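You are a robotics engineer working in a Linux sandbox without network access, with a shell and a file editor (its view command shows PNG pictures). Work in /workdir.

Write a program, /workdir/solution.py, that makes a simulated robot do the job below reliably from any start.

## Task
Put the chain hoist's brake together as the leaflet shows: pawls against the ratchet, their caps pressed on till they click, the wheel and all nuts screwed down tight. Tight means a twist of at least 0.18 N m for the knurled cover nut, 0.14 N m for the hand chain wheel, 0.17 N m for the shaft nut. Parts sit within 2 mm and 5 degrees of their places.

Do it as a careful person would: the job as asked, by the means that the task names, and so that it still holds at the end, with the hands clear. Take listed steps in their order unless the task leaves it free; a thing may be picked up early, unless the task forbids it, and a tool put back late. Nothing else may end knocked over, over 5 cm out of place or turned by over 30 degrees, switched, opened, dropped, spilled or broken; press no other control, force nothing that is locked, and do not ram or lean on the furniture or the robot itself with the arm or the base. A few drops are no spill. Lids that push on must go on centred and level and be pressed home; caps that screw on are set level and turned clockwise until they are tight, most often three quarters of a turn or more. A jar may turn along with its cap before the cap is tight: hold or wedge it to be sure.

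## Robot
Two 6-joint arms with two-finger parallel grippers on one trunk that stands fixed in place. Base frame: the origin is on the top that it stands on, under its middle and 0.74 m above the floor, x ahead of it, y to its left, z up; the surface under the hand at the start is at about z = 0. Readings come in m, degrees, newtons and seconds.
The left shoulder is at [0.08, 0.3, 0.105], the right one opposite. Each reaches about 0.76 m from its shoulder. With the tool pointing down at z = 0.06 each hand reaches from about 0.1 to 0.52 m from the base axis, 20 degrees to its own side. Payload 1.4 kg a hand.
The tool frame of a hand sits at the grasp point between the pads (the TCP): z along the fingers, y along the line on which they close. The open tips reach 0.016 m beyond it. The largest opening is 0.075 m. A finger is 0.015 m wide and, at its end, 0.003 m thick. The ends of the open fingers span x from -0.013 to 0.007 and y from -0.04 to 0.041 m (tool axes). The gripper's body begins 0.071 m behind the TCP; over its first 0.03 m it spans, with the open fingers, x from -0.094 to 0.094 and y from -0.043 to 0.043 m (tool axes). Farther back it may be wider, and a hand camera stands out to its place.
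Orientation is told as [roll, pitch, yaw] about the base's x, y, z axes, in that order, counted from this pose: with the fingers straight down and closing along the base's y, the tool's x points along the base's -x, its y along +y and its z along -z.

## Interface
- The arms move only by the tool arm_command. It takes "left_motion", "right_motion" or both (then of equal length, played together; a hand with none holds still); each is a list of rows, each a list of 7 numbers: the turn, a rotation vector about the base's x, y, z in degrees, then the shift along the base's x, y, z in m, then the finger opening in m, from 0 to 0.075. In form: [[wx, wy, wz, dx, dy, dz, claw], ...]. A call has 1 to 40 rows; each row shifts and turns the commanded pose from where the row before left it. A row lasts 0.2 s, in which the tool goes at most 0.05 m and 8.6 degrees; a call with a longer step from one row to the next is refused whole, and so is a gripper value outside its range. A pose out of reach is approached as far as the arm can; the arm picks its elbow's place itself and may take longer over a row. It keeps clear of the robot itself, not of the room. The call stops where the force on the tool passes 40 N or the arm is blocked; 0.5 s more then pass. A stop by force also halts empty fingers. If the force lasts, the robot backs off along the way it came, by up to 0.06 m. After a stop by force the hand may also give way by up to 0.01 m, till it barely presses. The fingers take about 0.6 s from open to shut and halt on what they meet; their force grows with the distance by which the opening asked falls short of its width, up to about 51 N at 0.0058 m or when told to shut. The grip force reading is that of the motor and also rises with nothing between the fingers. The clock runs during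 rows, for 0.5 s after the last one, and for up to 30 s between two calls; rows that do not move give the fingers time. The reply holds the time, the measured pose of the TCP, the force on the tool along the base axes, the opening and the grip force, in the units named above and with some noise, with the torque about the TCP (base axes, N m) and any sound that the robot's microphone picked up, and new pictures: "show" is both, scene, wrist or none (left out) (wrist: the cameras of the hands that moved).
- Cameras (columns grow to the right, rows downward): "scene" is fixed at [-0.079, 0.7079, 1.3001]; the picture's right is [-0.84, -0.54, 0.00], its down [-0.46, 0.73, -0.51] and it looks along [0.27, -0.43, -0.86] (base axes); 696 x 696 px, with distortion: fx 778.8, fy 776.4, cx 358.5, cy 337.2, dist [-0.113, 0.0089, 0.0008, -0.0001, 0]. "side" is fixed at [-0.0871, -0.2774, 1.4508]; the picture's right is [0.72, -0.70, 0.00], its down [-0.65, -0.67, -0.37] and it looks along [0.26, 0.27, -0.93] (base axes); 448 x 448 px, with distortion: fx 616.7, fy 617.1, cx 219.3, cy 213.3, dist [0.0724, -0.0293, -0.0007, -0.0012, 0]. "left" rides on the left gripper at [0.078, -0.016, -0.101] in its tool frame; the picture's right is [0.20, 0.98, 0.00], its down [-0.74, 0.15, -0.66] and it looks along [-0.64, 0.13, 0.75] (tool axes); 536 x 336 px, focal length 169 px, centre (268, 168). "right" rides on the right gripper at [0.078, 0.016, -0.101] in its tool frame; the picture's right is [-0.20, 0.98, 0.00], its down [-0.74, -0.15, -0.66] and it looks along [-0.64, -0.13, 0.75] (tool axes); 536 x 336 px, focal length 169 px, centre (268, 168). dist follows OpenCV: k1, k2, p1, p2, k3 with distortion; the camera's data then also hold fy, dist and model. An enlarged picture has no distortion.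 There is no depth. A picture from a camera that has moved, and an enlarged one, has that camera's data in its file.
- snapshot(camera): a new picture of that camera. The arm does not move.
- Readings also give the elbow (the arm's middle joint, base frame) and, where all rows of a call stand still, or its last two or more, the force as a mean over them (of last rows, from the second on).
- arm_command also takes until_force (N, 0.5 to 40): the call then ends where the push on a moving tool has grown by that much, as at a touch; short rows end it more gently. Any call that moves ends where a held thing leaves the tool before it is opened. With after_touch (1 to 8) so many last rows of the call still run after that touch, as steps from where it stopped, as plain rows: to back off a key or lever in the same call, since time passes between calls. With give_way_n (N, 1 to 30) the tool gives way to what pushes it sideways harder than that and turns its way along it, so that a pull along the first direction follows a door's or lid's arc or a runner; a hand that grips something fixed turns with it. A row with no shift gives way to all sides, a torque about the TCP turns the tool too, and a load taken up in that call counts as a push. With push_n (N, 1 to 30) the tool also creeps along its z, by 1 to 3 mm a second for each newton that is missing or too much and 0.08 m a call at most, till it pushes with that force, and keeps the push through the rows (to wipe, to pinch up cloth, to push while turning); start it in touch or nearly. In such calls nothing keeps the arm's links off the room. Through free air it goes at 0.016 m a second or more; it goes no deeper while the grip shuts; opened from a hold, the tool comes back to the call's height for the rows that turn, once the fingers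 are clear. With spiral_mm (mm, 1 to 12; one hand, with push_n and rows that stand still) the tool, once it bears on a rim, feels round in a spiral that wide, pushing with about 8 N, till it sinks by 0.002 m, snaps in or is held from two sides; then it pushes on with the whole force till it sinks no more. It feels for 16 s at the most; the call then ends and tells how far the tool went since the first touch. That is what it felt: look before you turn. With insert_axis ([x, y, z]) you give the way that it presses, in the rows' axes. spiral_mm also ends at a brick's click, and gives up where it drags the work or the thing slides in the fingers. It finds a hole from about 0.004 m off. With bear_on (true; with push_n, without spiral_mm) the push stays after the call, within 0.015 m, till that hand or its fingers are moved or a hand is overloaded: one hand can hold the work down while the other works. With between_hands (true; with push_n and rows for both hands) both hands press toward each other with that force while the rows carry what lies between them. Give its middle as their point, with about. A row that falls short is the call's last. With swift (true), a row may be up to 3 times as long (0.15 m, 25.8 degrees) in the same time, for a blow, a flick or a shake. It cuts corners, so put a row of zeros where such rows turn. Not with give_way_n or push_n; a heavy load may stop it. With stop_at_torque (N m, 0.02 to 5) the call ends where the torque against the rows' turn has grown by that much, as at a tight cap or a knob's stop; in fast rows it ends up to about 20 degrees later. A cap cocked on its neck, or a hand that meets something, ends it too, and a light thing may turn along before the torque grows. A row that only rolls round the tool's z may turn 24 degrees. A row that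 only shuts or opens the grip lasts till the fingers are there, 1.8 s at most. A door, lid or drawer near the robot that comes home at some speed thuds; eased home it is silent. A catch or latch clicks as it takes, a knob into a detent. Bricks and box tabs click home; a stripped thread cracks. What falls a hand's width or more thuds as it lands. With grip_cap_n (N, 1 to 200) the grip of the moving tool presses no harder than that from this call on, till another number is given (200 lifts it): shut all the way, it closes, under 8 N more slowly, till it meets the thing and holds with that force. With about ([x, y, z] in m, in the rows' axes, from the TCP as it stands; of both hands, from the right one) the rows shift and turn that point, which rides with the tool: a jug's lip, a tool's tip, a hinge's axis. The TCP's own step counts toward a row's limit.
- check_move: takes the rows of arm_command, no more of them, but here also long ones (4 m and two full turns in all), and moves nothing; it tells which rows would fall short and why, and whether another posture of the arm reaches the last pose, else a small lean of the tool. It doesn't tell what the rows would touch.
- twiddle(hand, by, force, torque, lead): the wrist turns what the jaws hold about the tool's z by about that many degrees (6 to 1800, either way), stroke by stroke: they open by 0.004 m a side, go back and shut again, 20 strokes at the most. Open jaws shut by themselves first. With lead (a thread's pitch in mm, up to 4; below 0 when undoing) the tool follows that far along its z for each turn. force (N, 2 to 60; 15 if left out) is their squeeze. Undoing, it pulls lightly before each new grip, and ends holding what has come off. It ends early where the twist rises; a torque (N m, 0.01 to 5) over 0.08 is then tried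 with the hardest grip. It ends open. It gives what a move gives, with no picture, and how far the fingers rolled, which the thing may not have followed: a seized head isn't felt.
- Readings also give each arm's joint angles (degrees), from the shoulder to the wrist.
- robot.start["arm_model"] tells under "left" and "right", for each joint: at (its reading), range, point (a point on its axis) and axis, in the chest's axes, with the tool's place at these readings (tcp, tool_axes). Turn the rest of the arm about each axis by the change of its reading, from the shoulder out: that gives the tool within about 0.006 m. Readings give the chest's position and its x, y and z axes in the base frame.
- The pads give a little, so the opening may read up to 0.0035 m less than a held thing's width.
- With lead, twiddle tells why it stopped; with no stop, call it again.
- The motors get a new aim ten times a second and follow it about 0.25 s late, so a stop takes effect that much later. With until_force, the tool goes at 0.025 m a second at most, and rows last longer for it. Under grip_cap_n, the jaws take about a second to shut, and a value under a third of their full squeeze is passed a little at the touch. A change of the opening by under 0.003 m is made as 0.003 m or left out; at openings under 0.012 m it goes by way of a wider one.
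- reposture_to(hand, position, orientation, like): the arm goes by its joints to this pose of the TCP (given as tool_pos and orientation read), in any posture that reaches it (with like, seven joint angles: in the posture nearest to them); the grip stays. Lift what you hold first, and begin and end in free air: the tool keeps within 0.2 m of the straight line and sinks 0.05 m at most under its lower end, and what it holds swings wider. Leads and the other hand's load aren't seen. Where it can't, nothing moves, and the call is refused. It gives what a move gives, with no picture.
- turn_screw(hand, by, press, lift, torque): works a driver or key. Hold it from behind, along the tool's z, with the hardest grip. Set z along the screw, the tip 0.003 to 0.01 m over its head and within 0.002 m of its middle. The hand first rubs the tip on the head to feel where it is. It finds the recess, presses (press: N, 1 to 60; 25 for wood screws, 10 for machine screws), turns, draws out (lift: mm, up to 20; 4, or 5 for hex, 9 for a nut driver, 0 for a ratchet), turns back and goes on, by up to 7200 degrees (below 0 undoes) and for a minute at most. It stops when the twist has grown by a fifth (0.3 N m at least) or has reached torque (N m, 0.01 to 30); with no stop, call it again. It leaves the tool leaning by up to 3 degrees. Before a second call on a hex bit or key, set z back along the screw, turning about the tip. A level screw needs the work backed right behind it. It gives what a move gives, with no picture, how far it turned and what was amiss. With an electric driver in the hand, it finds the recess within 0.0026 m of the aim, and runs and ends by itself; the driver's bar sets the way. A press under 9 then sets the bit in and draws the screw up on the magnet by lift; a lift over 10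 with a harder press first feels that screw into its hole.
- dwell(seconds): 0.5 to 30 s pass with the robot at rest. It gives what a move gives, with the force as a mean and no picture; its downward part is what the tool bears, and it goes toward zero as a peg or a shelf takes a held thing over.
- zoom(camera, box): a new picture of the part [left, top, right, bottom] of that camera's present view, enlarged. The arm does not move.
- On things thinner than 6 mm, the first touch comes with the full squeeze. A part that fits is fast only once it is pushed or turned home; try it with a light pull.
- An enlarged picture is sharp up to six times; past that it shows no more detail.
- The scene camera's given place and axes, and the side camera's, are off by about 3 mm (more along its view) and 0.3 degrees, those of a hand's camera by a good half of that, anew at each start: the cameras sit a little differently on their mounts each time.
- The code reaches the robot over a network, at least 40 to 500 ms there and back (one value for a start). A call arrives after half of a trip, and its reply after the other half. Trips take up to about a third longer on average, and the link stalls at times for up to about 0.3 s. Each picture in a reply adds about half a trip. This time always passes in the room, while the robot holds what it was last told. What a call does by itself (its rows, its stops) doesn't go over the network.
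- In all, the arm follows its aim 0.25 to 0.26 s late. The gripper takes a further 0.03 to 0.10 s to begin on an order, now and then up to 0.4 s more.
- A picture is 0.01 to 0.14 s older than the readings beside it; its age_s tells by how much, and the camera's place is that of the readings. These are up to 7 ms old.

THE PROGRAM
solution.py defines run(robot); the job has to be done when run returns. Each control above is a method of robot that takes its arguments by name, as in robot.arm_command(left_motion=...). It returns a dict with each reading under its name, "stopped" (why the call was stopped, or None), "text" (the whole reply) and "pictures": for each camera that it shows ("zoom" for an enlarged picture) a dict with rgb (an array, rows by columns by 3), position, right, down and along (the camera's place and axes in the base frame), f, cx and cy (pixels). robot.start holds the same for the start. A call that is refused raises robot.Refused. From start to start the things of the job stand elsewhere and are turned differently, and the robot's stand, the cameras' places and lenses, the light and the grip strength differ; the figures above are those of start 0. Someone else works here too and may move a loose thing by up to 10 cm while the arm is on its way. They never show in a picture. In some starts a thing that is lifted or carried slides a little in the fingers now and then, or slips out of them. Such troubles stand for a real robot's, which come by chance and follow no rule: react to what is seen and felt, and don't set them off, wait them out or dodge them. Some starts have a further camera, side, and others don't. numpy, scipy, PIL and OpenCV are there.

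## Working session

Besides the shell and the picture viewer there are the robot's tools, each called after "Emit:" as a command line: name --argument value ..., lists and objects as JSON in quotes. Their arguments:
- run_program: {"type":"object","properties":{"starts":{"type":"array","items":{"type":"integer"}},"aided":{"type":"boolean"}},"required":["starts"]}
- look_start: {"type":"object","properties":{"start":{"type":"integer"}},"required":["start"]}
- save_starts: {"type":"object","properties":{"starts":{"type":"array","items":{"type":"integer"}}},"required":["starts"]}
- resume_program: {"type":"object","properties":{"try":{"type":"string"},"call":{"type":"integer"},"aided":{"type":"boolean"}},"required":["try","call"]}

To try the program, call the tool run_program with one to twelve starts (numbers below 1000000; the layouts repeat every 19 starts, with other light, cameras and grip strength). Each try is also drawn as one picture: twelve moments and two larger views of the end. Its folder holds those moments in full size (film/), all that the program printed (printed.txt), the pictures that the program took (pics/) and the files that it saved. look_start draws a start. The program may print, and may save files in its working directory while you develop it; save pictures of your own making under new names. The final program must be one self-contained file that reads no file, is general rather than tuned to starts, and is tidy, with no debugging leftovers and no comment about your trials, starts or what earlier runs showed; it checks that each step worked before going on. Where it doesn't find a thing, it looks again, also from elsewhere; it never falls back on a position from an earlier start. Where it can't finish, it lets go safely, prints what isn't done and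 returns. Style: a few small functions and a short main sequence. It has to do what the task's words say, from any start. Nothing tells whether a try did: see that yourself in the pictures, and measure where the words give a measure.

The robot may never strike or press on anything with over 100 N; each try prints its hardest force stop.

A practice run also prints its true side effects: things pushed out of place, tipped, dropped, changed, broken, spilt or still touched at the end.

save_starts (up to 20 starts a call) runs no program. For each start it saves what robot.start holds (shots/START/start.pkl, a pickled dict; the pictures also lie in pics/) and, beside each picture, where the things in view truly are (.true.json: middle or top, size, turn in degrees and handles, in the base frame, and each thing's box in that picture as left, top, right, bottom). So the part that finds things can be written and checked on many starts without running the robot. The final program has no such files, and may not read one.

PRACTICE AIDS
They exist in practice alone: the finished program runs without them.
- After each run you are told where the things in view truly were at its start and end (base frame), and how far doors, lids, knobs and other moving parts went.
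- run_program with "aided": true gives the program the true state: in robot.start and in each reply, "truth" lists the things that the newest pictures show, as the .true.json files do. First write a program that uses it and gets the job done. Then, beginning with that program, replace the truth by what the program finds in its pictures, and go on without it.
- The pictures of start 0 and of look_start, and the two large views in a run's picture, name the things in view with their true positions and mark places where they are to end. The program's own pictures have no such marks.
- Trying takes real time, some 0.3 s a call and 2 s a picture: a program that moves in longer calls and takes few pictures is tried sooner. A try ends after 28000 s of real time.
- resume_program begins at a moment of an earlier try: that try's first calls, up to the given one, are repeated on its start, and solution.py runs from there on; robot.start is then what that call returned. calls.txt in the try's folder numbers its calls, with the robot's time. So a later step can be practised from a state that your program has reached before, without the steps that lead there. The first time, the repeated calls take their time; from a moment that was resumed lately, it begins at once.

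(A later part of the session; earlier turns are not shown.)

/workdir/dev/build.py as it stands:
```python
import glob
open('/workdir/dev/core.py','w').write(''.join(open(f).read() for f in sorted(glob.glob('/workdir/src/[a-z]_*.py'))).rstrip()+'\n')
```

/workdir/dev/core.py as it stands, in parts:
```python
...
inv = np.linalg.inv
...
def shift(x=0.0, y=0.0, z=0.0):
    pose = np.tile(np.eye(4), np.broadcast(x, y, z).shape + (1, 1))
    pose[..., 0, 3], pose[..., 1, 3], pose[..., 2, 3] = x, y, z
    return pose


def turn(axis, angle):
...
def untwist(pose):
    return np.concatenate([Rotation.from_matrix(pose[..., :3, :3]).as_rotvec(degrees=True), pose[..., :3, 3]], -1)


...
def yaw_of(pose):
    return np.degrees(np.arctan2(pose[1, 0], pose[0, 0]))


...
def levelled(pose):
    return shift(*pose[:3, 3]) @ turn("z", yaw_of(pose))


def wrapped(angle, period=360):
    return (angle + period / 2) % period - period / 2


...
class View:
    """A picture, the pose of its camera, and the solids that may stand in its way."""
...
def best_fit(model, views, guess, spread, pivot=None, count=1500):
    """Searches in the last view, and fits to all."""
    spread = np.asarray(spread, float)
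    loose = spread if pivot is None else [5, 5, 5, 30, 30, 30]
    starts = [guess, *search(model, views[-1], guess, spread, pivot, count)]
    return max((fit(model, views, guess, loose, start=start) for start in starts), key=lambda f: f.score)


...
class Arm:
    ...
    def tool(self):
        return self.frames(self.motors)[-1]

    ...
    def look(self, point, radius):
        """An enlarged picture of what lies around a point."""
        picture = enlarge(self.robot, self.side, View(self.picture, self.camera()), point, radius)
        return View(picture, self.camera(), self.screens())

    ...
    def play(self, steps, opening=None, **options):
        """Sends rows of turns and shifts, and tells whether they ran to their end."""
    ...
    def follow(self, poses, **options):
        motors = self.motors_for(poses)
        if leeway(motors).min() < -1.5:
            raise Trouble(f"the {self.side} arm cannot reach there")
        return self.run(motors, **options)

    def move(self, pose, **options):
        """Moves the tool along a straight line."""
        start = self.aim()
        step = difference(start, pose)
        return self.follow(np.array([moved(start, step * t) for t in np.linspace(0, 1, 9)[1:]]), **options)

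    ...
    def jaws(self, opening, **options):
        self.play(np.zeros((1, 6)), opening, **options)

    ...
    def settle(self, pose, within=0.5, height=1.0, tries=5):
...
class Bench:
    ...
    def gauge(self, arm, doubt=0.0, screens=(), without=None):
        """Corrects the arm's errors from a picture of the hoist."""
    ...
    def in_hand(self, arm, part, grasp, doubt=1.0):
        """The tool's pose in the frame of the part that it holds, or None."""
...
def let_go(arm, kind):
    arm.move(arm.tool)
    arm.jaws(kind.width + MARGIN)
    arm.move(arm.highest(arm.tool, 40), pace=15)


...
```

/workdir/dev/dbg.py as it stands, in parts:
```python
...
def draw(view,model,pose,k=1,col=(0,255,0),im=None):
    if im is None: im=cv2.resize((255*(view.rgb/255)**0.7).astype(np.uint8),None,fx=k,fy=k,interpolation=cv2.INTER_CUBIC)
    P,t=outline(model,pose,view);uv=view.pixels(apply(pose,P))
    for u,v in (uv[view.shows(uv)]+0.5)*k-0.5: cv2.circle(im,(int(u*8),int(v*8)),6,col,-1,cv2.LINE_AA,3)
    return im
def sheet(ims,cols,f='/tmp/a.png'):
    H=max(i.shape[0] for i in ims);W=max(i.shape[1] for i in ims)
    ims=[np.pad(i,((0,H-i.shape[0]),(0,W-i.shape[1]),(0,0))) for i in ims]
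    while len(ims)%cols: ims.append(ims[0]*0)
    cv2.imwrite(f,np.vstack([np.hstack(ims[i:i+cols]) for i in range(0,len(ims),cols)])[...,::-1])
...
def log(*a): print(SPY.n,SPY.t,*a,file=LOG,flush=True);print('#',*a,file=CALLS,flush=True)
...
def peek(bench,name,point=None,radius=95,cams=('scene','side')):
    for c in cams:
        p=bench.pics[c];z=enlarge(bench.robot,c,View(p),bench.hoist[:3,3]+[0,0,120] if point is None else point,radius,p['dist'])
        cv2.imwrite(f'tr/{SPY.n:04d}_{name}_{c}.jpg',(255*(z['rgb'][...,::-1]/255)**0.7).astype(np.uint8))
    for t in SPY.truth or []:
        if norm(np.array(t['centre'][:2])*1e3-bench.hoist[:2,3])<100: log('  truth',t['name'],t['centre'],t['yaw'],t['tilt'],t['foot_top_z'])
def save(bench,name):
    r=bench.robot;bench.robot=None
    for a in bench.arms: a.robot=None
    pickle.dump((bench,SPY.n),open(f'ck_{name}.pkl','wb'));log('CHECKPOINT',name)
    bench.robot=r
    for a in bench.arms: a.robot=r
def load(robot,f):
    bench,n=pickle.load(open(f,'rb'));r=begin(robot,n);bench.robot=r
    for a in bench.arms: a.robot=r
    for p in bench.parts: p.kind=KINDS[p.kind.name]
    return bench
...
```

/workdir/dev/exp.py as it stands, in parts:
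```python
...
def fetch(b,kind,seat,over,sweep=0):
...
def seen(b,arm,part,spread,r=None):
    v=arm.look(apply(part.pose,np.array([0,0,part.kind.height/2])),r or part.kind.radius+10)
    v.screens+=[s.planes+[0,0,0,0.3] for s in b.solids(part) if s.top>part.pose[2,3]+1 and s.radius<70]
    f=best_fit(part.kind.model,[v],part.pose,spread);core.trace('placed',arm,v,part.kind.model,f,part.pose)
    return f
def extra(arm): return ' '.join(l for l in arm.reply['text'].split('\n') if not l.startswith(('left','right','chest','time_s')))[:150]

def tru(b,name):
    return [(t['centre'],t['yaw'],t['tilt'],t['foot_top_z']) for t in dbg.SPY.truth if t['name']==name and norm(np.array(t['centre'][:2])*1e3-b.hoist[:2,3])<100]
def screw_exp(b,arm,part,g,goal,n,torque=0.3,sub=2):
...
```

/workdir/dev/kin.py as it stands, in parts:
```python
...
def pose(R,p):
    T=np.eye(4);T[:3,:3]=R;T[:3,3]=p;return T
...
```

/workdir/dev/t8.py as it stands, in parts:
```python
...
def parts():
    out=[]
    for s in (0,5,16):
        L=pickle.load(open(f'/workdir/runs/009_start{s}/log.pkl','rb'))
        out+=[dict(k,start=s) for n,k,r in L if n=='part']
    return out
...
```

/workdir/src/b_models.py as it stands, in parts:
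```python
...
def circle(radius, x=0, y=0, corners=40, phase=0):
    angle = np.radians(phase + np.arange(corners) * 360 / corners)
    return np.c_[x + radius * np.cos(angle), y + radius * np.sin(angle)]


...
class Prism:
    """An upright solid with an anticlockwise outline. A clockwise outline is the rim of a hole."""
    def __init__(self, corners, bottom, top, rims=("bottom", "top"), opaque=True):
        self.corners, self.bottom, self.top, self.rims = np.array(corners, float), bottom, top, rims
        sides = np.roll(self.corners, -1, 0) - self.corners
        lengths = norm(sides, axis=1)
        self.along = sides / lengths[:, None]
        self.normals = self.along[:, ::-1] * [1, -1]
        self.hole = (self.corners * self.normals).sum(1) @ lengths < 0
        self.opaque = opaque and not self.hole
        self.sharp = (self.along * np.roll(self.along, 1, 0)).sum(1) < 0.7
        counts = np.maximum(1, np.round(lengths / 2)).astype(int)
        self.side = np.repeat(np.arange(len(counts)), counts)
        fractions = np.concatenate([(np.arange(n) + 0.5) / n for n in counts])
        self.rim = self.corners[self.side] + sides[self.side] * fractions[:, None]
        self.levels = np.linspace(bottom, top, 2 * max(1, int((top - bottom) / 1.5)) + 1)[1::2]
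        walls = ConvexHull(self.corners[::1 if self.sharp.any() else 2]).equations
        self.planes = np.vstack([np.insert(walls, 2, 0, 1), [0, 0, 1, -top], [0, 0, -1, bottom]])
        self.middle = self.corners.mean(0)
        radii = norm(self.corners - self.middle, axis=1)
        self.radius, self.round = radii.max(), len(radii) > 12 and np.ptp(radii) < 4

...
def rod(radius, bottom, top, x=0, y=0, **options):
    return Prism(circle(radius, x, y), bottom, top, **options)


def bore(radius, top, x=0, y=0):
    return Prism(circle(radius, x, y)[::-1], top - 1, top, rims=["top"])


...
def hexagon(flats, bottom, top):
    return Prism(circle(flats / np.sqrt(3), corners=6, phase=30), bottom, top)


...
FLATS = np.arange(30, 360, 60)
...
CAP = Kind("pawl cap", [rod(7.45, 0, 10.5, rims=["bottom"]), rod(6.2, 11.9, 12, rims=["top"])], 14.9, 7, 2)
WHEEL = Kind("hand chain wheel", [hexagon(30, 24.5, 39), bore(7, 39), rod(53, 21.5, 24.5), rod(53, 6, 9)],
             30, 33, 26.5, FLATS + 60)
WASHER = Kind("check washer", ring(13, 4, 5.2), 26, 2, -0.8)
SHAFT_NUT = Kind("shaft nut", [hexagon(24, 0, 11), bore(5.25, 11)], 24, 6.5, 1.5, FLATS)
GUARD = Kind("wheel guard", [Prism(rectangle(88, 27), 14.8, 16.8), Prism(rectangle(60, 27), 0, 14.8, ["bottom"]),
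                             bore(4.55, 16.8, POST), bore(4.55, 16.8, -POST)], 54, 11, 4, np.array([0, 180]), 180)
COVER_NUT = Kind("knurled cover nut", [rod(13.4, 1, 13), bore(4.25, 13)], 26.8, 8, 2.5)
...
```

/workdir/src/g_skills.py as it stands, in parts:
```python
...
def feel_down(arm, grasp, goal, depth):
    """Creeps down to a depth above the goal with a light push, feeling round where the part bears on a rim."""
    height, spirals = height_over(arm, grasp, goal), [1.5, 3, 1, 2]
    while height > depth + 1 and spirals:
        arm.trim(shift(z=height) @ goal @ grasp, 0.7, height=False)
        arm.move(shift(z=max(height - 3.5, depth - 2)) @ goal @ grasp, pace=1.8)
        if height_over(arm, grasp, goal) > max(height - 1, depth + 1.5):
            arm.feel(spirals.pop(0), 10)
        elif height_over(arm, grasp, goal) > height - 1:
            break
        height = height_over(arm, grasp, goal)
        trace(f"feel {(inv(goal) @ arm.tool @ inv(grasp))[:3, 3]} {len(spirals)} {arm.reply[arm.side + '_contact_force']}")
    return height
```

View /tmp/a.png

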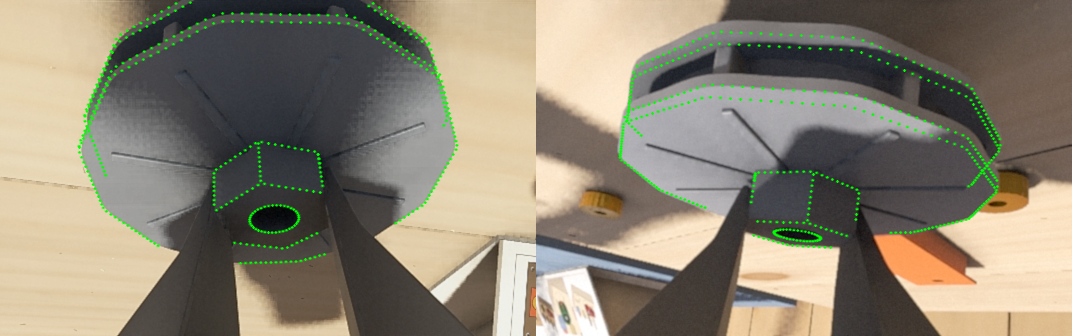

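```bash
cd /workdir; python3 - <<'E'
s=open('src/b_models.py').read()
s=s.replace('''[hexagon(30, 24.5, 39), bore(7, 39), rod(53, 21.5, 24.5), rod(53, 6, 9)],
             30, 33, 26.5, FLATS + 60)''','''[hexagon(29.8, 25, 39), bore(6.95, 39), Prism(circle(53, corners=12), 22, 25),
                                  Prism(circle(53, corners=12), 11, 14)], 30, 34, 29, FLATS + 60)''')
s=s.replace("len(radii) > 12 and","len(radii) >= 12 and")
open('src/b_models.py','w').write(s)
E
python3 dev/build.py; cd dev; cat > t14.py <<'E'
from ba2 import *
import glob
ims=[]
for f in [f for f in sorted(glob.glob('../runs/020_start0/tr/*.pkl')) if 'gauge' not in f]:
    what,(p,pose,scr),model,found,guess,q,side,tool=pickle.load(open(f,'rb'));v=View(p,pose,scr)
    r=best_fit(WHEEL.model,[v],guess,[2,2,8,1.5,1.5,1.5])
    print(f[-14:],round(r.score,2),untwist(inv(guess)@r.pose),untwist(inv(tool)@r.pose)[3:],np.sqrt(np.diag(inv(r.certainty))))
    ims.append(draw(v,WHEEL.model,r.pose))
sheet(ims[-2:],2)
E
OMP_NUM_THREADS=1 python3 t14.py
```

```text
0309_sight.pkl 0.64 [ 0.1  -0.24  0.28 -1.41 -3.02  3.44] [31.68 -3.71 83.51] [0.16 0.15 0.24 0.12 0.08 0.13]
0311_sight.pkl 0.62 [ 0.06 -0.3   0.16 -2.05 -1.18  3.01] [15.42 -1.59 53.85] [0.16 0.15 0.27 0.14 0.09 0.12]
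/0320_held.pkl 0.68 [ 0.28  0.17  0.64 -3.12 -0.9   1.1 ] [12.14  0.78 40.13] [0.16 0.15 0.29 0.15 0.1  0.12]
0329_sight.pkl 0.64 [-0.15 -0.14  0.59 -2.67  4.65  3.21] [54.48  0.78 72.32] [0.13 0.12 0.24 0.14 0.09 0.11]
0331_sight.pkl 0.62 [-0.06 -0.13  0.4  -2.8   1.86  1.51] [37.63  2.58 46.34] [0.12 0.12 0.28 0.16 0.1  0.09]
/0340_held.pkl 0.62 [-0.25 -0.09 -0.33 -3.02  1.68  1.68] [24.21 -0.07 33.24] [0.12 0.13 0.35 0.2  0.12 0.09]
/0343_held.pkl 0.62 [ 0.09  0.29  0.25 -3.4   1.71  0.86] [24.47  0.05 32.91] [0.12 0.13 0.35 0.2  0.12 0.09]
/0356_held.pkl 0.61 [ 0.08  0.25  0.38 -3.51  1.57  0.89] [24.47  0.02 32.87] [0.12 0.13 0.35 0.2  0.12 0.09]
```

View /tmp/a.png

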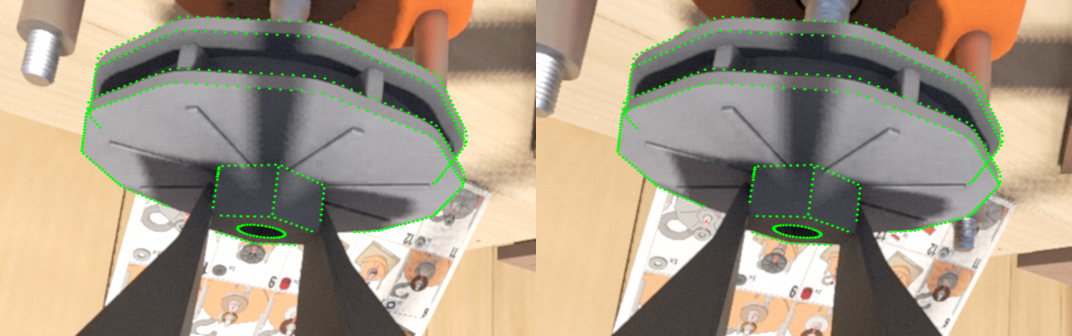

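```bash
cd /workdir; python3 - <<'E'
s=open('src/b_models.py').read()
s=s.replace("self.corners[::1 if self.sharp.any() else 2]","self.corners[::1 if self.sharp.any() or len(counts) < 20 else 2]")
open('src/b_models.py','w').write(s)
s=open('src/g_skills.py').read()
s=s.replace("[1.5, 3, 1, 2]","[2, 3.5, 1.5, 3]")
open('src/g_skills.py','w').write(s)
E
python3 dev/build.py
cat > solution.py <<'E'
import sys; sys.path.insert(0,'/workdir/dev')
from exp import *
def run(robot):
    b=load(robot,'/workdir/runs/019_start0/ck_caps.pkl')
    arm,part,g,goal=fetch(b,WHEEL,shift(z=18),72,120)
    h=feel_down(arm,g,goal,12)
    b.in_hand(arm,part,g);peek(b,'held',cams=['side'])
    save(b,'wheel');pickle.dump((g,goal,b.parts.index(part),arm.side),open('hold.pkl','wb'))
    screw_exp(b,arm,part,g,goal,16)
    save(b,'wheel2')
E
```

```text
(no output)
```

Emit:
resume_program --try "019_start0" --call 305 --aided true

```text
start 0: the program ran to its end; ended at 549 s after 135 calls; force stops 0; side effects: hb wheel is still touched; picture: runs/021_start0/film.png
truly, at the start (base frame, m): brake hub middle [0.356, 0.449, 0.03], turned -123.0 degrees; friction disc middle [0.433, 0.403, 0.023], turned -123.0 degrees; friction disc middle [0.387, 0.331, 0.023], turned -123.0 degrees; bronze bush middle [0.313, 0.382, 0.024], turned -123.0 degrees; ratchet ring middle [0.338, 0.256, 0.024], turned -123.0 degrees; check washer middle [0.272, 0.32, 0.023], turned -123.0 degrees; pawl middle [0.218, -0.125, 0.004], turned -79.0 degrees; pawl middle [0.311, -0.098, 0.004], turned -75.0 degrees; wheel guard middle [0.45, -0.26, 0.009], turned 173.0 degrees; pawl cap middle [0.317, -0.181, 0.006], turned -78.0 degrees; knurled cover nut middle [0.382, -0.164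, 0.007], turned -86.0 degrees; pawl cap middle [0.127, -0.219, 0.006], turned 119.0 degrees; knurled cover nut middle [0.279, -0.396, 0.007], turned 31.0 degrees; hand chain wheel middle [0.499, -0.104, 0.02], turned -2.0 degrees; shaft nut middle [0.1, -0.002, 0.006], turned -113.0 degrees; brake parts rest middle [0.348, 0.354, 0.011], turned -123.0 degrees
truly, at the end (base frame, m): brake hub middle [0.36, 0.05, 0.094], turned 167.0 degrees; friction disc middle [0.36, 0.049, 0.093], turned 177.0 degrees; friction disc middle [0.36, 0.05, 0.102], turned -174.0 degrees; ratchet ring middle [0.361, 0.05, 0.097], turned -179.0 degrees; check washer middle [0.272, 0.32, 0.023], turned -123.0 degrees; pawl middle [0.398, 0.057, 0.097], turned 93.0 degrees; pawl middle [0.322, 0.044, 0.097], turned -86.0 degrees; wheel guard middle [0.45, -0.26, 0.009], turned 173.0 degrees; pawl cap middle [0.313, 0.05, 0.107], turned -69.0 degrees; knurled cover nut middle [0.382, -0.164, 0.007], turned -86.0 degrees; pawl cap middle [0.127, -0.219, 0.006], turned 119.0 degrees; knurled cover nut middle [0.279, -0.396, 0.007], turned 31.0 degrees; hand chain wheel middle [0.36, 0.05, 0.123], turned 50.0 degrees; shaft nut middle [0.1, -0.002, 0.006], turned -113.0 degrees; brake parts rest middle [0.348, 0.354, 0.011], turned -123.0 degrees; chalk flask middle [0.1, -0.98, 0.051], turned -90.0 degrees
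```

```bash
cd /workdir/runs/021_start0; grep -v "truth \|sight\|path" dev.txt | cut -c1-190 | head -70
```

```text
307 337.0 PUT hand chain wheel right 5.942277461907239 True [ 282.34 -187.22    0.  ] tilt 19.99999999999997
315 347.9 grip right w 29.9 [ 492.07 -110.38   45.  ]
317 349.0 held right 0.71 [ 0.14 -0.06  0.18 -0.94  0.15  0.14] [ 492.64 -110.79   26.54]
324 361.0 PUT hand chain wheel left 4.151577413544133 False [360.  50. 103.] tilt 40.0
335 376.3 grip left w 29.9 [ 280.7  -180.74   46.2 ]
337 377.5 held left 0.63 [-0.25  0.26 -0.39 -2.23  1.07 -0.01] [ 280.96 -174.26   20.68]
339 381.0 gauge left 0.49 [ 0.19  0.29 -0.01  1.23  1.21 -1.65] [361.23  51.21 108.35]
340 381.0 held left 0.65 [-0.18 -0.41 -0.13  0.11  0.12 -2.19] [352.39  48.77 160.37]
342 383.8 feel [ 0.13 -1.76 55.79] 4 [0.5, -4.8, 1.6]
344 391.1 feel [ 0.44  1.65 41.19] 3 [-0.8, -2.1, 2.1]
345 393.0 feel [ 1.9  -0.37 37.58] 3 [-5.5, 4.8, -3.8]
346 394.2 feel [-0.4  -0.37 33.94] 3 [2.3, -1.4, 2.9]
347 395.4 feel [-0.12 -0.19 32.61] 3 [1.1, -2.1, 6.4]
349 403.3 feel [-0.41  1.2  12.68] 2 [0.6, 0.3, 2.0]
350 403.3 held left 0.6 [ 1.7   2.38  0.5  -1.58  1.14  0.77] [356.89  49.97 116.33]
351 403.3 CHECKPOINT wheel
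352 408.6 stroke 0 0 True yaw -59.4 [ 0.23  5.18 11.16] [-2.5, 0.3, 9.2] [0.02, 0.12, 0.07] w 29.7 
353 411.9 stroke 0 1 True yaw -119.9 [ 2.41  2.94 10.68] [-6.2, 2.8, -0.9] [-0.16, -0.37, 0.05] w 29.7 
354 411.9     [([0.36, 0.05, 0.134], -69.0, 0, [0.114, 0.154])]
362 425.1 stroke 1 0 True yaw -59.7 [-0.26 -1.36  9.32] [3.5, -3.2, 1.6] [0.13, 0.15, 0.11] w 29.9 
363 428.3 stroke 1 1 True yaw -120.5 [-2.01 -0.25  8.51] [-6.9, -0.4, 0.0] [-0.04, -0.28, 0.04] w 29.9 
364 428.3     [([0.36, 0.05, 0.133], 170.0, 0, [0.113, 0.152])]
372 441.0 stroke 2 0 True yaw -59.5 [-0.24 -0.5   7.84] [-2.5, 0.5, 1.8] [0.06, -0.13, 0.07] w 29.9 
373 444.3 stroke 2 1 True yaw -120.5 [-1.72  0.35  6.55] [-6.6, 1.8, 0.2] [-0.12, -0.3, 0.08] w 29.9 
374 444.3     [([0.36, 0.05, 0.131], 50.0, 0, [0.112, 0.151])]
381 455.6 stroke 3 0 True yaw -59.2 [-0.06 -0.77  5.57] [2.1, -2.0, 4.0] [0.03, 0.19, 0.04] w 29.9 
382 459.0 stroke 3 1 True yaw -119.7 [-1.72 -0.19  4.84] [-5.8, 0.5, -0.7] [-0.08, -0.31, 0.05] w 29.9 
383 459.0     [([0.36, 0.05, 0.13], -70.0, 0, [0.11, 0.15])]
391 471.6 stroke 4 0 True yaw -59.9 [-0.21 -0.35  4.27] [-0.5, -2.8, 7.4] [0.33, -0.17, 0.11] w 29.9 
392 474.8 stroke 4 1 True yaw -119.9 [-1.75  0.65  3.88] [-3.4, 0.9, -0.2] [-0.08, -0.14, 0.01] w 29.9 
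393 474.8     [([0.36, 0.05, 0.129], 171.0, 0, [0.109, 0.148])]
401 487.4 stroke 5 0 True yaw -59.2 [-0.   -0.95  1.52] [2.2, -2.7, 3.7] [0.15, 0.26, 0.04] w 29.9 
402 490.5 stroke 5 1 True yaw -119.9 [-1.94 -0.04  0.82] [-6.9, -0.8, -0.6] [-0.19, -0.15, 0.04] w 29.9 
403 490.5     [([0.36, 0.05, 0.127], 51.0, 0, [0.108, 0.147])]
410 502.3 stroke 6 0 True yaw -60.4 [-0.03  0.47 -1.47] [-6.0, 0.2, 5.0] [0.25, -0.25, 0.03] w 29.9 
411 505.5 stroke 6 1 True yaw -120.2 [-1.24  0.63 -2.01] [-5.1, 1.3, 0.1] [-0.26, -0.33, -0.01] w 29.9 
412 505.5     [([0.36, 0.05, 0.126], -70.0, 0, [0.106, 0.146])]
419 517.3 stroke 7 0 True yaw -59.5 [ 0.03 -0.82 -2.55] [3.1, -3.6, 4.8] [0.3, 0.42, 0.03] w 29.9 
420 520.5 stroke 7 1 True yaw -120.1 [-1.55 -0.04 -3.48] [-6.2, -2.5, -0.1] [0.3, -0.22, 0.07] w 29.9 
421 520.5     [([0.36, 0.05, 0.125], 170.0, 0, [0.105, 0.144])]
429 533.3 stroke 8 0 True yaw -59.6 [-0.12  0.62 -3.61] [1.6, -3.3, 5.7] [0.28, 0.1, 0.08] w 29.9 
430 537.7 stroke 8 1 True yaw -119.5 [-1.06  0.94 -4.5 ] [-3.6, -1.4, -0.3] [0.17, -0.43, 0.32] w 29.9 
431 537.7     [([0.36, 0.05, 0.123], 51.0, 0, [0.104, 0.143])]
439 548.5 stroke 9 0 False yaw -0.8 [ 1.92 -0.42 -4.53] [-1.5, 3.9, -0.3] [-0.12, -0.18, 0.01] w 29.9 stopped in row 2 (left hand): the torque grew by the amount asked; the commanded pose is
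440 548.5     [([0.36, 0.05, 0.123], 50.0, 0, [0.104, 0.143])]
440 548.5 CHECKPOINT wheel2
```

```bash
cd /workdir; cat > solution.py <<'E'
import sys; sys.path.insert(0,'/workdir/dev')
from exp import *
def run(robot):
    b=load(robot,'/workdir/runs/021_start0/ck_wheel2.pkl')
    g,goal,i,side=pickle.load(open('/workdir/runs/021_start0/hold.pkl','rb'));arm=b.arms[0];part=b.parts[i]
    def st(tag):
        now=inv(goal)@arm.tool@inv(g);r=arm.reply
        v=arm.look(goal[:3,3]+[0,0,25],55);f=best_fit(WHEEL.model,[v],levelled(shift(*goal[:3,3])@turn('z',tru(b,WHEEL.name)[0][1])),[1,1,2,1.5,1.5,1.5])
        log(tag,'tool yaw %.1f'%yaw_of(now),'seen yaw %.1f z %.1f'%(yaw_of(f.pose),f.pose[2,3]),'Mz',r['left_torque'][2],'w %.1f'%arm.width,tru(b,WHEEL.name)[0][1::2],extra(arm)[:70])
    def go(by,**k):
        now=inv(goal)@arm.tool@inv(g);y=yaw_of(now)
        return arm.follow(shift(z=now[2,3])@goal@turn('z',y+np.linspace(0,by,8)[1:])@g,**k)
    arm.jaws(44);arm.move(shift(z=1)@goal@g);arm.settle(shift(z=1)@goal@g);arm.jaws(0);st('regrip')
    for T in (0.15,0.2,0.3,0.4,0.5,0.6,0.8,1.0,1.3,1.6):
        go(-25,stop_at_torque=T,swing=1.5);st(f'T={T}')
        if 'crack' in arm.reply['text'] or yaw_of(inv(goal)@arm.tool@inv(g))<-100: break
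        arm.play(np.zeros((3,6)));st('   rest')
E
```

```text
(no output)
```

Emit:
resume_program --try "021_start0" --call 440 --aided true

```text
start 0: the program ran to its end; ended at 596 s after 27 calls; force stops 0; side effects: hb wheel is still touched; picture: runs/022_start0/film.png
truly, at the start (base frame, m): brake hub middle [0.356, 0.449, 0.03], turned -123.0 degrees; friction disc middle [0.433, 0.403, 0.023], turned -123.0 degrees; friction disc middle [0.387, 0.331, 0.023], turned -123.0 degrees; bronze bush middle [0.313, 0.382, 0.024], turned -123.0 degrees; ratchet ring middle [0.338, 0.256, 0.024], turned -123.0 degrees; check washer middle [0.272, 0.32, 0.023], turned -123.0 degrees; pawl middle [0.218, -0.125, 0.004], turned -79.0 degrees; pawl middle [0.311, -0.098, 0.004], turned -75.0 degrees; wheel guard middle [0.45, -0.26, 0.009], turned 173.0 degrees; pawl cap middle [0.317, -0.181, 0.006], turned -78.0 degrees; knurled cover nut middle [0.382, -0.164, 0.007], turned -86.0 degrees; pawl cap middle [0.127, -0.219, 0.006], turned 119.0 degrees; knurled cover nut middle [0.279, -0.396, 0.007], turned 31.0 degrees; hand chain wheel middle [0.499, -0.104, 0.02], turned -2.0 degrees; shaft nut middle [0.1, -0.002, 0.006], turned -113.0 degrees; brake parts rest middle [0.348, 0.354, 0.011], turned -123.0 degrees
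truly, at the end (base frame, m): brake hub middle [0.36, 0.05, 0.094], turned 167.0 degrees; friction disc middle [0.36, 0.049, 0.093], turned 177.0 degrees; friction disc middle [0.36, 0.05, 0.102], turned -174.0 degrees; ratchet ring middle [0.361, 0.05, 0.097], turned -179.0 degrees; check washer middle [0.272, 0.32, 0.023], turned -123.0 degrees; pawl middle [0.398, 0.057, 0.097], turned 93.0 degrees; pawl middle [0.322, 0.044, 0.097], turned -86.0 degrees; wheel guard middle [0.45, -0.26, 0.009], turned 173.0 degrees; pawl cap middle [0.313, 0.05, 0.107], turned -69.0 degrees; knurled cover nut middle [0.382, -0.164, 0.007], turned -86.0 degrees; pawl cap middle [0.127, -0.219, 0.006], turned 119.0 degrees; knurled cover nut middle [0.279, -0.396, 0.007], turned 31.0 degrees; hand chain wheel middle [0.36, 0.05, 0.134], turned 179.0 degrees; shaft nut middle [0.1, -0.002, 0.006], turned -113.0 degrees; brake parts rest middle [0.348, 0.354, 0.011], turned -123.0 degrees; chalk flask middle [0.1, -0.98, 0.051], turned -90.0 degrees
```

```bash
cd /workdir/runs/022_start0; cut -c1-190 dev.txt | head -40
```

```text
449 569.5 regrip tool yaw 0.6 seen yaw -67.6 z 107.4 Mz 0.08 w 29.9 (-68.0, [0.116, 0.155]) 
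451 573.6 T=0.15 tool yaw -22.1 seen yaw -90.3 z 107.1 Mz 0.1 w 29.9 (-91.0, [0.115, 0.155]) 
453 575.1    rest tool yaw -22.1 seen yaw -91.7 z 100.7 Mz 0.11 w 29.9 (-91.0, [0.115, 0.155]) 
455 579.0 T=0.2 tool yaw -44.6 seen yaw -112.0 z 106.8 Mz 0.11 w 29.9 (-113.0, [0.115, 0.154]) 
457 580.5    rest tool yaw -44.6 seen yaw -112.2 z 111.5 Mz 0.12 w 29.9 (-113.0, [0.115, 0.154]) 
459 584.4 T=0.3 tool yaw -67.1 seen yaw -136.4 z 114.7 Mz 0.07 w 29.9 (-136.0, [0.115, 0.154]) 
461 585.9    rest tool yaw -67.1 seen yaw -136.0 z 111.0 Mz 0.11 w 29.9 (-136.0, [0.115, 0.154]) 
463 590.0 T=0.4 tool yaw -89.9 seen yaw -158.9 z 101.7 Mz 0.07 w 30.1 (-158.0, [0.115, 0.154]) 
465 591.6    rest tool yaw -89.9 seen yaw -159.0 z 113.8 Mz 0.05 w 30.1 (-158.0, [0.115, 0.154]) 
467 595.7 T=0.5 tool yaw -112.3 seen yaw 178.8 z 101.7 Mz 0.04 w 30.4 (179.0, [0.114, 0.154]) 
```

```bash
cd /workdir; sed -i 's/ring(13, 4, 5.2), 26, 2, -0.8)/ring(13, 4, 5.2), 26, 2.2, 0)/' src/b_models.py; python3 dev/build.py
cat >> dev/exp.py <<'E'
def screw2(b,arm,part,g,goal,h,pitch,n=24,torque=0.25):
    kind=part.kind
    for k in range(n):
        A=np.linspace(0,120,13)[1:]
        ok=arm.follow(shift(z=h-1.5-pitch*A/360)@goal@turn('z',-A)@g,stop_at_torque=torque,swing=6)
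        now=inv(goal)@arm.tool@inv(g)
        arm.look(goal[:3,3],40)
        log('stroke',k,ok,'yaw %.1f'%yaw_of(now),'h %.1f'%h,now[:3,3],'Mz',arm.reply[arm.side+'_torque'][2],'w %.1f'%arm.width,[t[1:] for t in tru(b,kind.name)],extra(arm)[:60])
        h=max(0,h+pitch*yaw_of(now)/360)
        arm.move(arm.tool);arm.jaws(kind.width+14)
        back=0 if ok or kind is COVER_NUT else wrapped(yaw_of(now)+30,60)-30
        arm.follow(shift(z=h+0.5)@goal@turn('z',np.linspace(yaw_of(now),back,12)[1:])@g)
        arm.settle(shift(z=h)@goal@turn('z',back)@g,0.7,0.7,3)
        arm.jaws(0)
        if not ok: return
def escalate(b,arm,part,g,goal,Ts=(0.2,0.3,0.4,0.55,0.7,0.9,1.2,1.6)):
    def st(tag):
        now=inv(goal)@arm.tool@inv(g);r=arm.reply;arm.look(goal[:3,3],40)
        log(tag,'tool yaw %.1f'%yaw_of(now),'Mz',r[arm.side+'_torque'][2],'w %.1f'%arm.width,[t[1::2] for t in tru(b,part.kind.name)],extra(arm)[:70])
    st('regrip')
    for T in Ts:
        now=inv(goal)@arm.tool@inv(g);y=yaw_of(now)
        if y<-100: break
        arm.follow(shift(z=now[2,3])@goal@turn('z',y+np.linspace(0,-20,8)[1:])@g,stop_at_torque=T,swing=1.5);st(f'T={T}')
        if 'crack' in arm.reply['text']: break
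def insert(b,kind,seat,over,depth,sweep=0):
    arm,part,g,goal=fetch(b,kind,seat,over,sweep)
    h=feel_down(arm,g,goal,depth)
    b.in_hand(arm,part,g,0.5);log('inserted',h,tru(b,kind.name))
    return arm,part,g,goal,h
def done(b,arm,part,goal):
    let_go(arm,part.kind);part.pose=goal;part.fitted=True
    t=[t for t in tru(b,part.kind.name)]
    if t and part.kind in (WHEEL,SHAFT_NUT): part.pose=shift(*goal[:3,3])@turn('z',t[0][1])
    b.gauge(arm);seen(b,arm,part,[.5,.5,3,.5,.5,1.5]);log('done',tru(b,part.kind.name));peek(b,'after',cams=['side'])
E
cat > solution.py <<'E'
import sys; sys.path.insert(0,'/workdir/dev')
from exp import *
def run(robot):
    b=load(robot,'/workdir/runs/021_start0/ck_wheel2.pkl')
    g,goal,i,side=pickle.load(open('/workdir/runs/021_start0/hold.pkl','rb'));arm=b.arms[0];part=b.parts[i]
    arm.jaws(44);arm.move(shift(z=13)@goal@g);arm.settle(shift(z=13)@goal@g);arm.jaws(0)
    screw2(b,arm,part,g,goal,13,4);escalate(b,arm,part,g,goal);done(b,arm,part,shift(z=1)@goal)
    arm,part,g,goal,h=insert(b,WASHER,shift(z=59),72,0);done(b,arm,part,goal)
    arm,part,g,goal,h=insert(b,SHAFT_NUT,shift(z=63),72,5,120)
    screw2(b,arm,part,g,goal,h,2);escalate(b,arm,part,g,goal);done(b,arm,part,goal)
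    save(b,'nut')
    arm,part,g,goal,h=insert(b,GUARD,shift(z=61.2)@turn('z',90),87-14.8,0);done(b,arm,part,goal)
    for y in (70,-70):
        arm,part,g,goal,h=insert(b,COVER_NUT,shift(0,y,78),87,5,120)
        screw2(b,arm,part,g,goal,h,1.5);escalate(b,arm,part,g,goal);done(b,arm,part,goal)
E
```

```text
(no output)
```

Emit:
resume_program --try "021_start0" --call 440 --aided true

```text
start 0: the program ran to its end; ended at 1490 s after 514 calls; force stops 0; side effects: none; picture: runs/023_start0/film.png
truly, at the start (base frame, m): brake hub middle [0.356, 0.449, 0.03], turned -123.0 degrees; friction disc middle [0.433, 0.403, 0.023], turned -123.0 degrees; friction disc middle [0.387, 0.331, 0.023], turned -123.0 degrees; bronze bush middle [0.313, 0.382, 0.024], turned -123.0 degrees; ratchet ring middle [0.338, 0.256, 0.024], turned -123.0 degrees; check washer middle [0.272, 0.32, 0.023], turned -123.0 degrees; pawl middle [0.218, -0.125, 0.004], turned -79.0 degrees; pawl middle [0.311, -0.098, 0.004], turned -75.0 degrees; wheel guard middle [0.45, -0.26, 0.009], turned 173.0 degrees; pawl cap middle [0.317, -0.181, 0.006], turned -78.0 degrees; knurled cover nut middle [0.382, -0.164, 0.007], turned -86.0 degrees; pawl cap middle [0.127, -0.219, 0.006], turned 119.0 degrees; knurled cover nut middle [0.279, -0.396, 0.007], turned 31.0 degrees; hand chain wheel middle [0.499, -0.104, 0.02], turned -2.0 degrees; shaft nut middle [0.1, -0.002, 0.006], turned -113.0 degrees; brake parts rest middle [0.348, 0.354, 0.011], turned -123.0 degrees
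truly, at the end (base frame, m):
```

```bash
cd /workdir/runs/023_start0; grep -v "truth \|sight\|path\|gauge" dev.txt | cut -c1-175 | sed 's/stopped in row/ST/; s/the torque grew by the amount asked/torque/' | head -120
```

```text
448 572.2 stroke 0 True yaw -119.3 h 13.0 [-2.   -0.24 10.67] Mz 0.07 w 29.9 [(172.0, 0, [0.114, 0.154])] 
455 584.8 stroke 1 True yaw -119.3 h 11.7 [-2.32 -0.42  9.7 ] Mz 0.08 w 29.9 [(52.0, 0, [0.113, 0.152])] 
462 597.1 stroke 2 True yaw -119.4 h 10.3 [-1.55 -0.15  7.96] Mz 0.01 w 29.9 [(-68.0, 0, [0.112, 0.151])] 
468 609.0 stroke 3 True yaw -119.2 h 9.0 [-2.46 -0.29  8.04] Mz 0.07 w 29.9 [(172.0, 0, [0.11, 0.15])] 
474 620.8 stroke 4 True yaw -119.5 h 7.7 [-2.44 -0.63  5.63] Mz 0.07 w 29.9 [(52.0, 0, [0.109, 0.148])] 
483 634.9 stroke 5 True yaw -119.6 h 6.4 [-1.48  0.07  5.77] Mz 0.06 w 29.9 [(-68.0, 0, [0.108, 0.147])] 
489 646.3 stroke 6 True yaw -119.6 h 5.0 [-1.55  0.32  3.4 ] Mz 0.08 w 29.9 [(172.0, 0, [0.106, 0.146])] 
498 660.5 stroke 7 True yaw -120.0 h 3.7 [-2.16 -0.03  2.63] Mz 0.0 w 29.9 [(51.0, 0, [0.105, 0.144])] 
506 674.8 stroke 8 False yaw -114.5 h 2.4 [-3.26  0.09  0.31] Mz -0.33 w 29.9 [(-64.0, 0, [0.104, 0.143])] ST 21 (left hand): the torque grew by the amount
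512 681.8 regrip tool yaw -54.2 Mz 0.01 w 29.9 [(-64.0, [0.104, 0.143])] 
514 682.9 T=0.2 tool yaw -55.1 Mz -0.1 w 29.9 [(-64.0, [0.104, 0.143])] ST 3 (left hand): torque; the
516 685.4 T=0.3 tool yaw -59.3 Mz -0.01 w 29.9 [(-68.0, [0.104, 0.143])] ST 6 (left hand): torque; the
518 686.7 T=0.4 tool yaw -59.8 Mz -0.01 w 29.9 [(-68.0, [0.104, 0.143])] ST 3 (left hand): torque; the
520 688.1 T=0.55 tool yaw -60.5 Mz 0.06 w 29.9 [(-68.0, [0.104, 0.143])] ST 4 (left hand): torque; the
522 690.1 T=0.7 tool yaw -61.4 Mz 0.11 w 29.9 [(-68.0, [0.104, 0.143])] ST 5 (left hand): torque; the
524 694.8 T=0.9 tool yaw -79.1 Mz 0.58 w 31.2 [(-68.0, [0.104, 0.143])] 
526 696.2 T=1.2 tool yaw -85.7 Mz -0.04 w 0.0 [(-68.0, [0.104, 0.143])] ST 3 (left hand): the held thing left the tool; the comman
528 700.1 T=1.6 tool yaw -105.8 Mz 0.09 w 0.0 [(-68.0, [0.104, 0.143])] 
533 703.7 placed left 0.63 [ 0.07 -0.24 -0.28 -0.14  0.25  0.73] [360.18  50.22 104.73]
533 703.7 done [([0.36, 0.05, 0.123], -68.0, 0, [0.104, 0.143])]
535 703.7 PUT check washer left 2.1592312426712974 False [360.  50. 144.] tilt 25.0
546 716.3 grip left w 22.9 [267.24 314.62  38.98]
548 717.5 held left 0.76 [-1.79 -0.35 -0.   -1.36 -0.14  1.12] [268.35 318.18  50.05]
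551 721.3 held left 0.8 [-0.39 -0.19 -0.   -0.11 -0.06 -0.19] [360.14  53.78 163.56]
553 723.8 feel [-0.21  0.49 15.27] 4 [4.2, -2.2, 4.4]
555 741.7 feel [-0.9   0.31 13.35] 3 [-1.2, 0.0, 10.0]
557 752.1 feel [ 1.69 -1.32  0.94] 2 [-0.9, 0.1, -0.3]
558 752.1 held left 0.64 [ 0.21  0.79 -0.    0.02  0.08  0.07] [359.15  51.93 145.01]
558 752.1 inserted 0.9422522753689435 [([0.361, 0.05, 0.146], 162.0, 0, [0.144, 0.148])]
563 755.3 placed left 0.73 [-0.   -0.   -0.01  0.05 -0.31 -0.22] [360.11  50.3  143.78]
563 755.3 done [([0.36, 0.05, 0.146], 162.0, 0, [0.144, 0.148])]
565 755.3 PUT shaft nut left 4.263430584683901 False [360.  50. 148.] tilt 30.0
572 763.6 grip left w 22.9 [100.27   0.83  18.5 ]
574 764.8 held left 0.86 [-1.74  1.68  0.22 -0.93  0.27 -4.82] [101.18  -2.92  24.21]
577 768.7 held left 0.79 [-0.24  0.11 -0.25 -0.05 -0.14 -0.01] [359.04  46.   166.59]
579 771.6 feel [-0.59  1.02  8.36] 4 [-4.0, -1.1, 3.5]
581 789.5 feel [-0.31  0.76  6.45] 3 [-3.4, 2.8, 7.7]
583 790.3 held left 0.8 [-0.06  0.23  0.1   0.11  0.15  1.09] [359.8   51.1  155.37]
583 790.3 inserted 6.445883820767669 [([0.36, 0.05, 0.162], -11.0, 0, [0.156, 0.167])]
585 795.3 stroke 0 True yaw -120.7 h 6.4 [-0.54 -2.67  5.78] Mz 0.07 w 22.9 [(-130.0, 0, [0.156, 0.167])] 
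594 809.8 stroke 1 True yaw -119.9 h 5.8 [ 0.29 -2.72  4.57] Mz 0.1 w 22.9 [(110.0, 0, [0.155, 0.166])] 
601 822.4 stroke 2 True yaw -119.5 h 5.1 [ 0.45 -2.21  3.79] Mz 0.08 w 22.9 [(-10.0, 0, [0.155, 0.166])] 
608 834.8 stroke 3 True yaw -119.4 h 4.4 [ 0.43 -2.63  3.49] Mz 0.02 w 22.9 [(-129.0, 0, [0.154, 0.165])] 
615 847.5 stroke 4 True yaw -119.3 h 3.8 [ 0.53 -2.86  2.66] Mz 0.07 w 22.9 [(111.0, 0, [0.154, 0.165])] 
622 860.1 stroke 5 True yaw -119.2 h 3.1 [ 0.29 -2.22  2.03] Mz 0.04 w 22.9 [(-9.0, 0, [0.153, 0.164])] 
629 872.7 stroke 6 True yaw -119.5 h 2.5 [ 0.61 -2.09  0.96] Mz 0.09 w 22.9 [(-129.0, 0, [0.153, 0.164])] 
636 884.9 stroke 7 True yaw -119.5 h 1.8 [ 0.34 -3.28  0.8 ] Mz 0.09 w 22.9 [(110.0, 0, [0.152, 0.163])] 
644 898.7 stroke 8 True yaw -119.3 h 1.1 [ 0.31 -2.24  0.26] Mz 0.02 w 22.9 [(-9.0, 0, [0.152, 0.163])] 
650 910.1 stroke 9 True yaw -119.4 h 0.5 [-0.05 -3.35  0.16] Mz 0.09 w 22.9 [(-129.0, 0, [0.151, 0.162])] 
658 923.2 stroke 10 True yaw -119.7 h 0.0 [ 0.54 -2.59 -1.34] Mz 0.07 w 22.9 [(110.0, 0, [0.151, 0.162])] 
665 935.8 stroke 11 True yaw -119.9 h 0.0 [ 0.68 -2.54 -1.2 ] Mz 0.06 w 22.9 [(-10.0, 0, [0.15, 0.161])] 
674 950.0 stroke 12 True yaw -119.5 h 0.0 [ 0.32 -1.96 -1.33] Mz 0.06 w 22.9 [(-130.0, 0, [0.15, 0.161])] 
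683 963.8 stroke 13 True yaw -119.7 h 0.0 [ 0.36 -1.67 -2.04] Mz 0.06 w 22.9 [(110.0, 0, [0.149, 0.16])] 
690 976.0 stroke 14 True yaw -119.4 h 0.0 [ 0.6  -2.73 -1.42] Mz 0.09 w 22.9 [(-9.0, 0, [0.149, 0.16])] 
699 990.1 stroke 15 True yaw -120.0 h 0.0 [ 0.49 -3.09 -1.56] Mz 0.06 w 22.9 [(-130.0, 0, [0.148, 0.159])] 
707 1004.2 stroke 16 True yaw -119.3 h 0.0 [ 0.43 -2.46 -0.46] Mz 0.07 w 22.9 [(111.0, 0, [0.148, 0.159])] 
716 1017.8 stroke 17 False yaw -97.3 h 0.0 [ 0.23 -2.91 -0.53] Mz -0.25 w 22.9 [(12.0, 0, [0.148, 0.159])] ST 19 (left hand): the torque grew by the amount
723 1025.2 regrip tool yaw -37.1 Mz 0.02 w 22.7 [(12.0, [0.148, 0.159])] 
725 1026.4 T=0.2 tool yaw -37.8 Mz -0.1 w 22.7 [(12.0, [0.148, 0.159])] ST 3 (left hand): torque; the
727 1027.8 T=0.3 tool yaw -38.7 Mz -0.08 w 22.7 [(12.0, [0.148, 0.159])] ST 4 (left hand): torque; the
729 1029.2 T=0.4 tool yaw -39.4 Mz 0.0 w 22.7 [(12.0, [0.148, 0.159])] ST 4 (left hand): torque; the
731 1031.5 T=0.55 tool yaw -41.6 Mz 0.01 w 22.7 [(10.0, [0.148, 0.159])] ST 5 (left hand): torque; the
733 1035.9 T=0.7 tool yaw -59.5 Mz 0.0 w 0.0 [(8.0, [0.148, 0.159])] ST 13 (left hand): the held thing left the tool; the comma
735 1039.4 T=0.9 tool yaw -79.0 Mz 0.07 w 0.0 [(8.0, [0.148, 0.159])] 
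737 1042.9 T=1.2 tool yaw -98.8 Mz 0.07 w 0.0 [(8.0, [0.148, 0.159])] 
739 1046.4 T=1.6 tool yaw -118.3 Mz 0.06 w 0.0 [(8.0, [0.148, 0.159])] 
744 1049.9 placed left 0.77 [ 0.22 -0.02 -0.42 -0.14 -0.4  -0.47] [359.92  49.58 147.53]
744 1049.9 done [([0.36, 0.05, 0.153], 8.0, 0, [0.148, 0.159])]
745 1049.9 CHECKPOINT nut
747 1056.6 PUT wheel guard right 2.15133893425093 False [360.   50.  146.2] tilt 30.0
754 1066.3 grip right w 53.9 [ 442.87 -264.68   20.36]
756 1067.5 held right 0.71 [-0.4   0.35  0.11 -0.07 -0.19  0.22] [ 442.18 -264.52   27.13]
759 1072.0 held right 0.52 [-0.9   2.01  0.76  0.18 -1.25 -2.91] [360.49  45.16 160.42]
761 1074.7 feel [-2.93  0.61 13.38] 4 [0.2, -1.5, 0.7]
763 1092.6 feel [-1.95  2.44 11.46] 3 [-1.0, 1.6, 8.5]
765 1102.3 feel [0.96 1.51 7.  ] 2 [-6.3, -5.3, -6.5]
767 1110.7 feel [-0.58 -0.28  0.12] 1 [3.1, 3.0, 6.6]
768 1110.7 held right 0.62 [ 0.2   0.51 -0.94 -0.08  1.1  -0.26] [360.83  50.67 146.1 ]
768 1110.7 inserted 0.12262871150866417 [([0.361, 0.051, 0.156], -90.0, 3, [0.146, 0.166])]
773 1114.0 placed right 0.79 [-0.3   0.02 -0.33 -0.89  0.32 -0.13] [360.32  50.89 146.07]
773 1114.0 done [([0.36, 0.051, 0.156], -90.0, 0, [0.147, 0.164])]
776 1120.9 PUT knurled cover nut left 3.47867153269066 False [360. 120. 163.] tilt 30.0
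787 1136.6 grip left w 25.3 [ 378.46 -160.03   18.77]
789 1137.8 held left 0.66 [-0.54  0.06 -0.   -0.67  0.37 -0.55] [ 382.41 -162.13   26.7 ]
792 1141.8 held left 0.71 [ 0.03  0.08 -0.   -0.01  0.02 -0.09] [358.71 117.45 183.79]
794 1144.5 feel [-1.01  1.68  8.99] 4 [-2.8, -1.8, 14.8]
796 1162.3 feel [-1.76 -0.7   8.96] 3 [2.4, -1.5, 11.2]
798 1180.3 feel [-2.61 -0.09  8.86] 2 [0.4, 1.1, 7.7]
800 1198.0 feel [-1.88 -0.26  8.58] 1 [-0.7, 2.0, 10.9]
802 1216.0 feel [-0.42  2.37  8.25] 0 [-0.1, -2.9, 14.1]
803 1216.0 held left 0.69 [-1.05  1.42 -0.    0.16  0.19 -0.08] [360.2  122.56 171.17]
803 1216.0 inserted 8.246907775927824 [([0.362, 0.124, 0.179], -13.0, 4, [0.172, 0.187])]
805 1220.8 stroke 0 True yaw -119.8 h 8.2 [ 0.89 -5.3   8.84] Mz 0.07 w 25.3 [(-131.0, 6, [0.171, 0.188])] 
814 1234.8 stroke 1 True yaw -119.5 h 7.7 [1.17 0.6  6.01] Mz 0.05 w 0.0 [(-76.0, 180, [0.164, 0.177])] 
821 1246.7 stroke 2 True yaw -119.5 h 7.2 [0.82 1.48 5.3 ] Mz 0.05 w 0.0 [(-76.0, 180, [0.164, 0.177])] 
827 1258.4 stroke 3 True yaw -119.5 h 6.8 [1.25 1.5  4.58] Mz 0.06 w 0.0 [(-76.0, 180, [0.164, 0.177])] 
833 1269.9 stroke 4 True yaw -119.6 h 6.3 [1.6  1.05 4.28] Mz 0.03 w 0.0 [(-76.0, 180, [0.164, 0.177])] 
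840 1279.3 stroke 5 False yaw -2.9 h 5.8 [ 1.29 -0.56  4.84] Mz -0.31 w 7.3 [(-75.0, 180, [0.164, 0.177])] ST 2 (left hand): the torque grew by the amount 
847 1284.7 regrip tool yaw 0.1 Mz -0.01 w 7.3 [(-75.0, [0.164, 0.177])] 
849 1285.8 T=0.2 tool yaw -0.3 Mz -0.09 w 7.3 [(-75.0, [0.164, 0.177])] ST 3 (left hand): torque; the
851 1287.4 T=0.3 tool yaw -2.2 Mz 0.05 w 7.0 [(-75.0, [0.164, 0.177])] ST 4 (left hand): torque; the
853 1293.3 T=0.4 tool yaw -19.6 Mz 0.38 w 7.3 [(-75.0, [0.164, 0.177])] 
855 1296.6 T=0.55 tool yaw -38.5 Mz 0.02 w 0.0 [(-75.0, [0.164, 0.177])] ST 12 (left hand): the held thing left the tool; the comma
857 1300.1 T=0.7 tool yaw -57.9 Mz 0.09 w 0.0 [(-75.0, [0.164, 0.177])] 
859 1303.6 T=0.9 tool yaw -77.4 Mz 0.04 w 0.0 [(-75.0, [0.164, 0.177])] 
861 1307.1 T=1.2 tool yaw -97.0 Mz 0.05 w 0.0 [(-75.0, [0.164, 0.177])] 
863 1310.6 T=1.6 tool yaw -116.5 Mz 0.02 w 0.0 [(-75.0, [0.164, 0.177])] 
868 1313.6 placed left 0.26 [-0.   -0.08  0.   -0.32  0.18 -3.38] [359.72 120.23 159.62]
868 1313.6 done [([0.386, 0.103, 0.171], -75.0, 180, [0.164, 0.177])]
871 1319.8 PUT knurled cover nut right 4.607718304348697 False [360. -20. 163.] tilt 35.0
882 1330.2 grip right w 25.7 [ 275.43 -393.46   20.33]
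884 1331.4 held right 0.69 [-0.34 -0.01  0.08 -0.09 -0.1   0.49] [ 276.1  -398.49   29.43]
887 1336.9 held right 0.72 [-0.02  0.02  0.01 -0.05 -0.07 -0.02] [361.38 -21.7  177.28]
889 1339.2 feel [ 2.44  0.93 10.49] 4 [4.6, 3.3, 2.4]
890 1340.4 feel [-4.05 -1.96  9.44] 4 [5.2, 1.4, 5.1]
892 1358.4 feel [-5.14  0.    7.79] 3 [-0.2, 0.5, 8.1]
894 1376.9 feel [-3.92 -1.06  7.18] 2 [-0.5, 0.7, 9.2]
896 1395.3 feel [-3.32 -0.61  7.04] 1 [-3.2, -1.1, 7.9]
898 1413.4 feel [-2.5  -1.72  6.87] 0 [-3.1, -1.5, 8.8]
899 1413.4 held right 0.63 [ 2.47 -0.38 -0.    0.06 -0.26  0.09] [362.07 -17.62 169.95]
```

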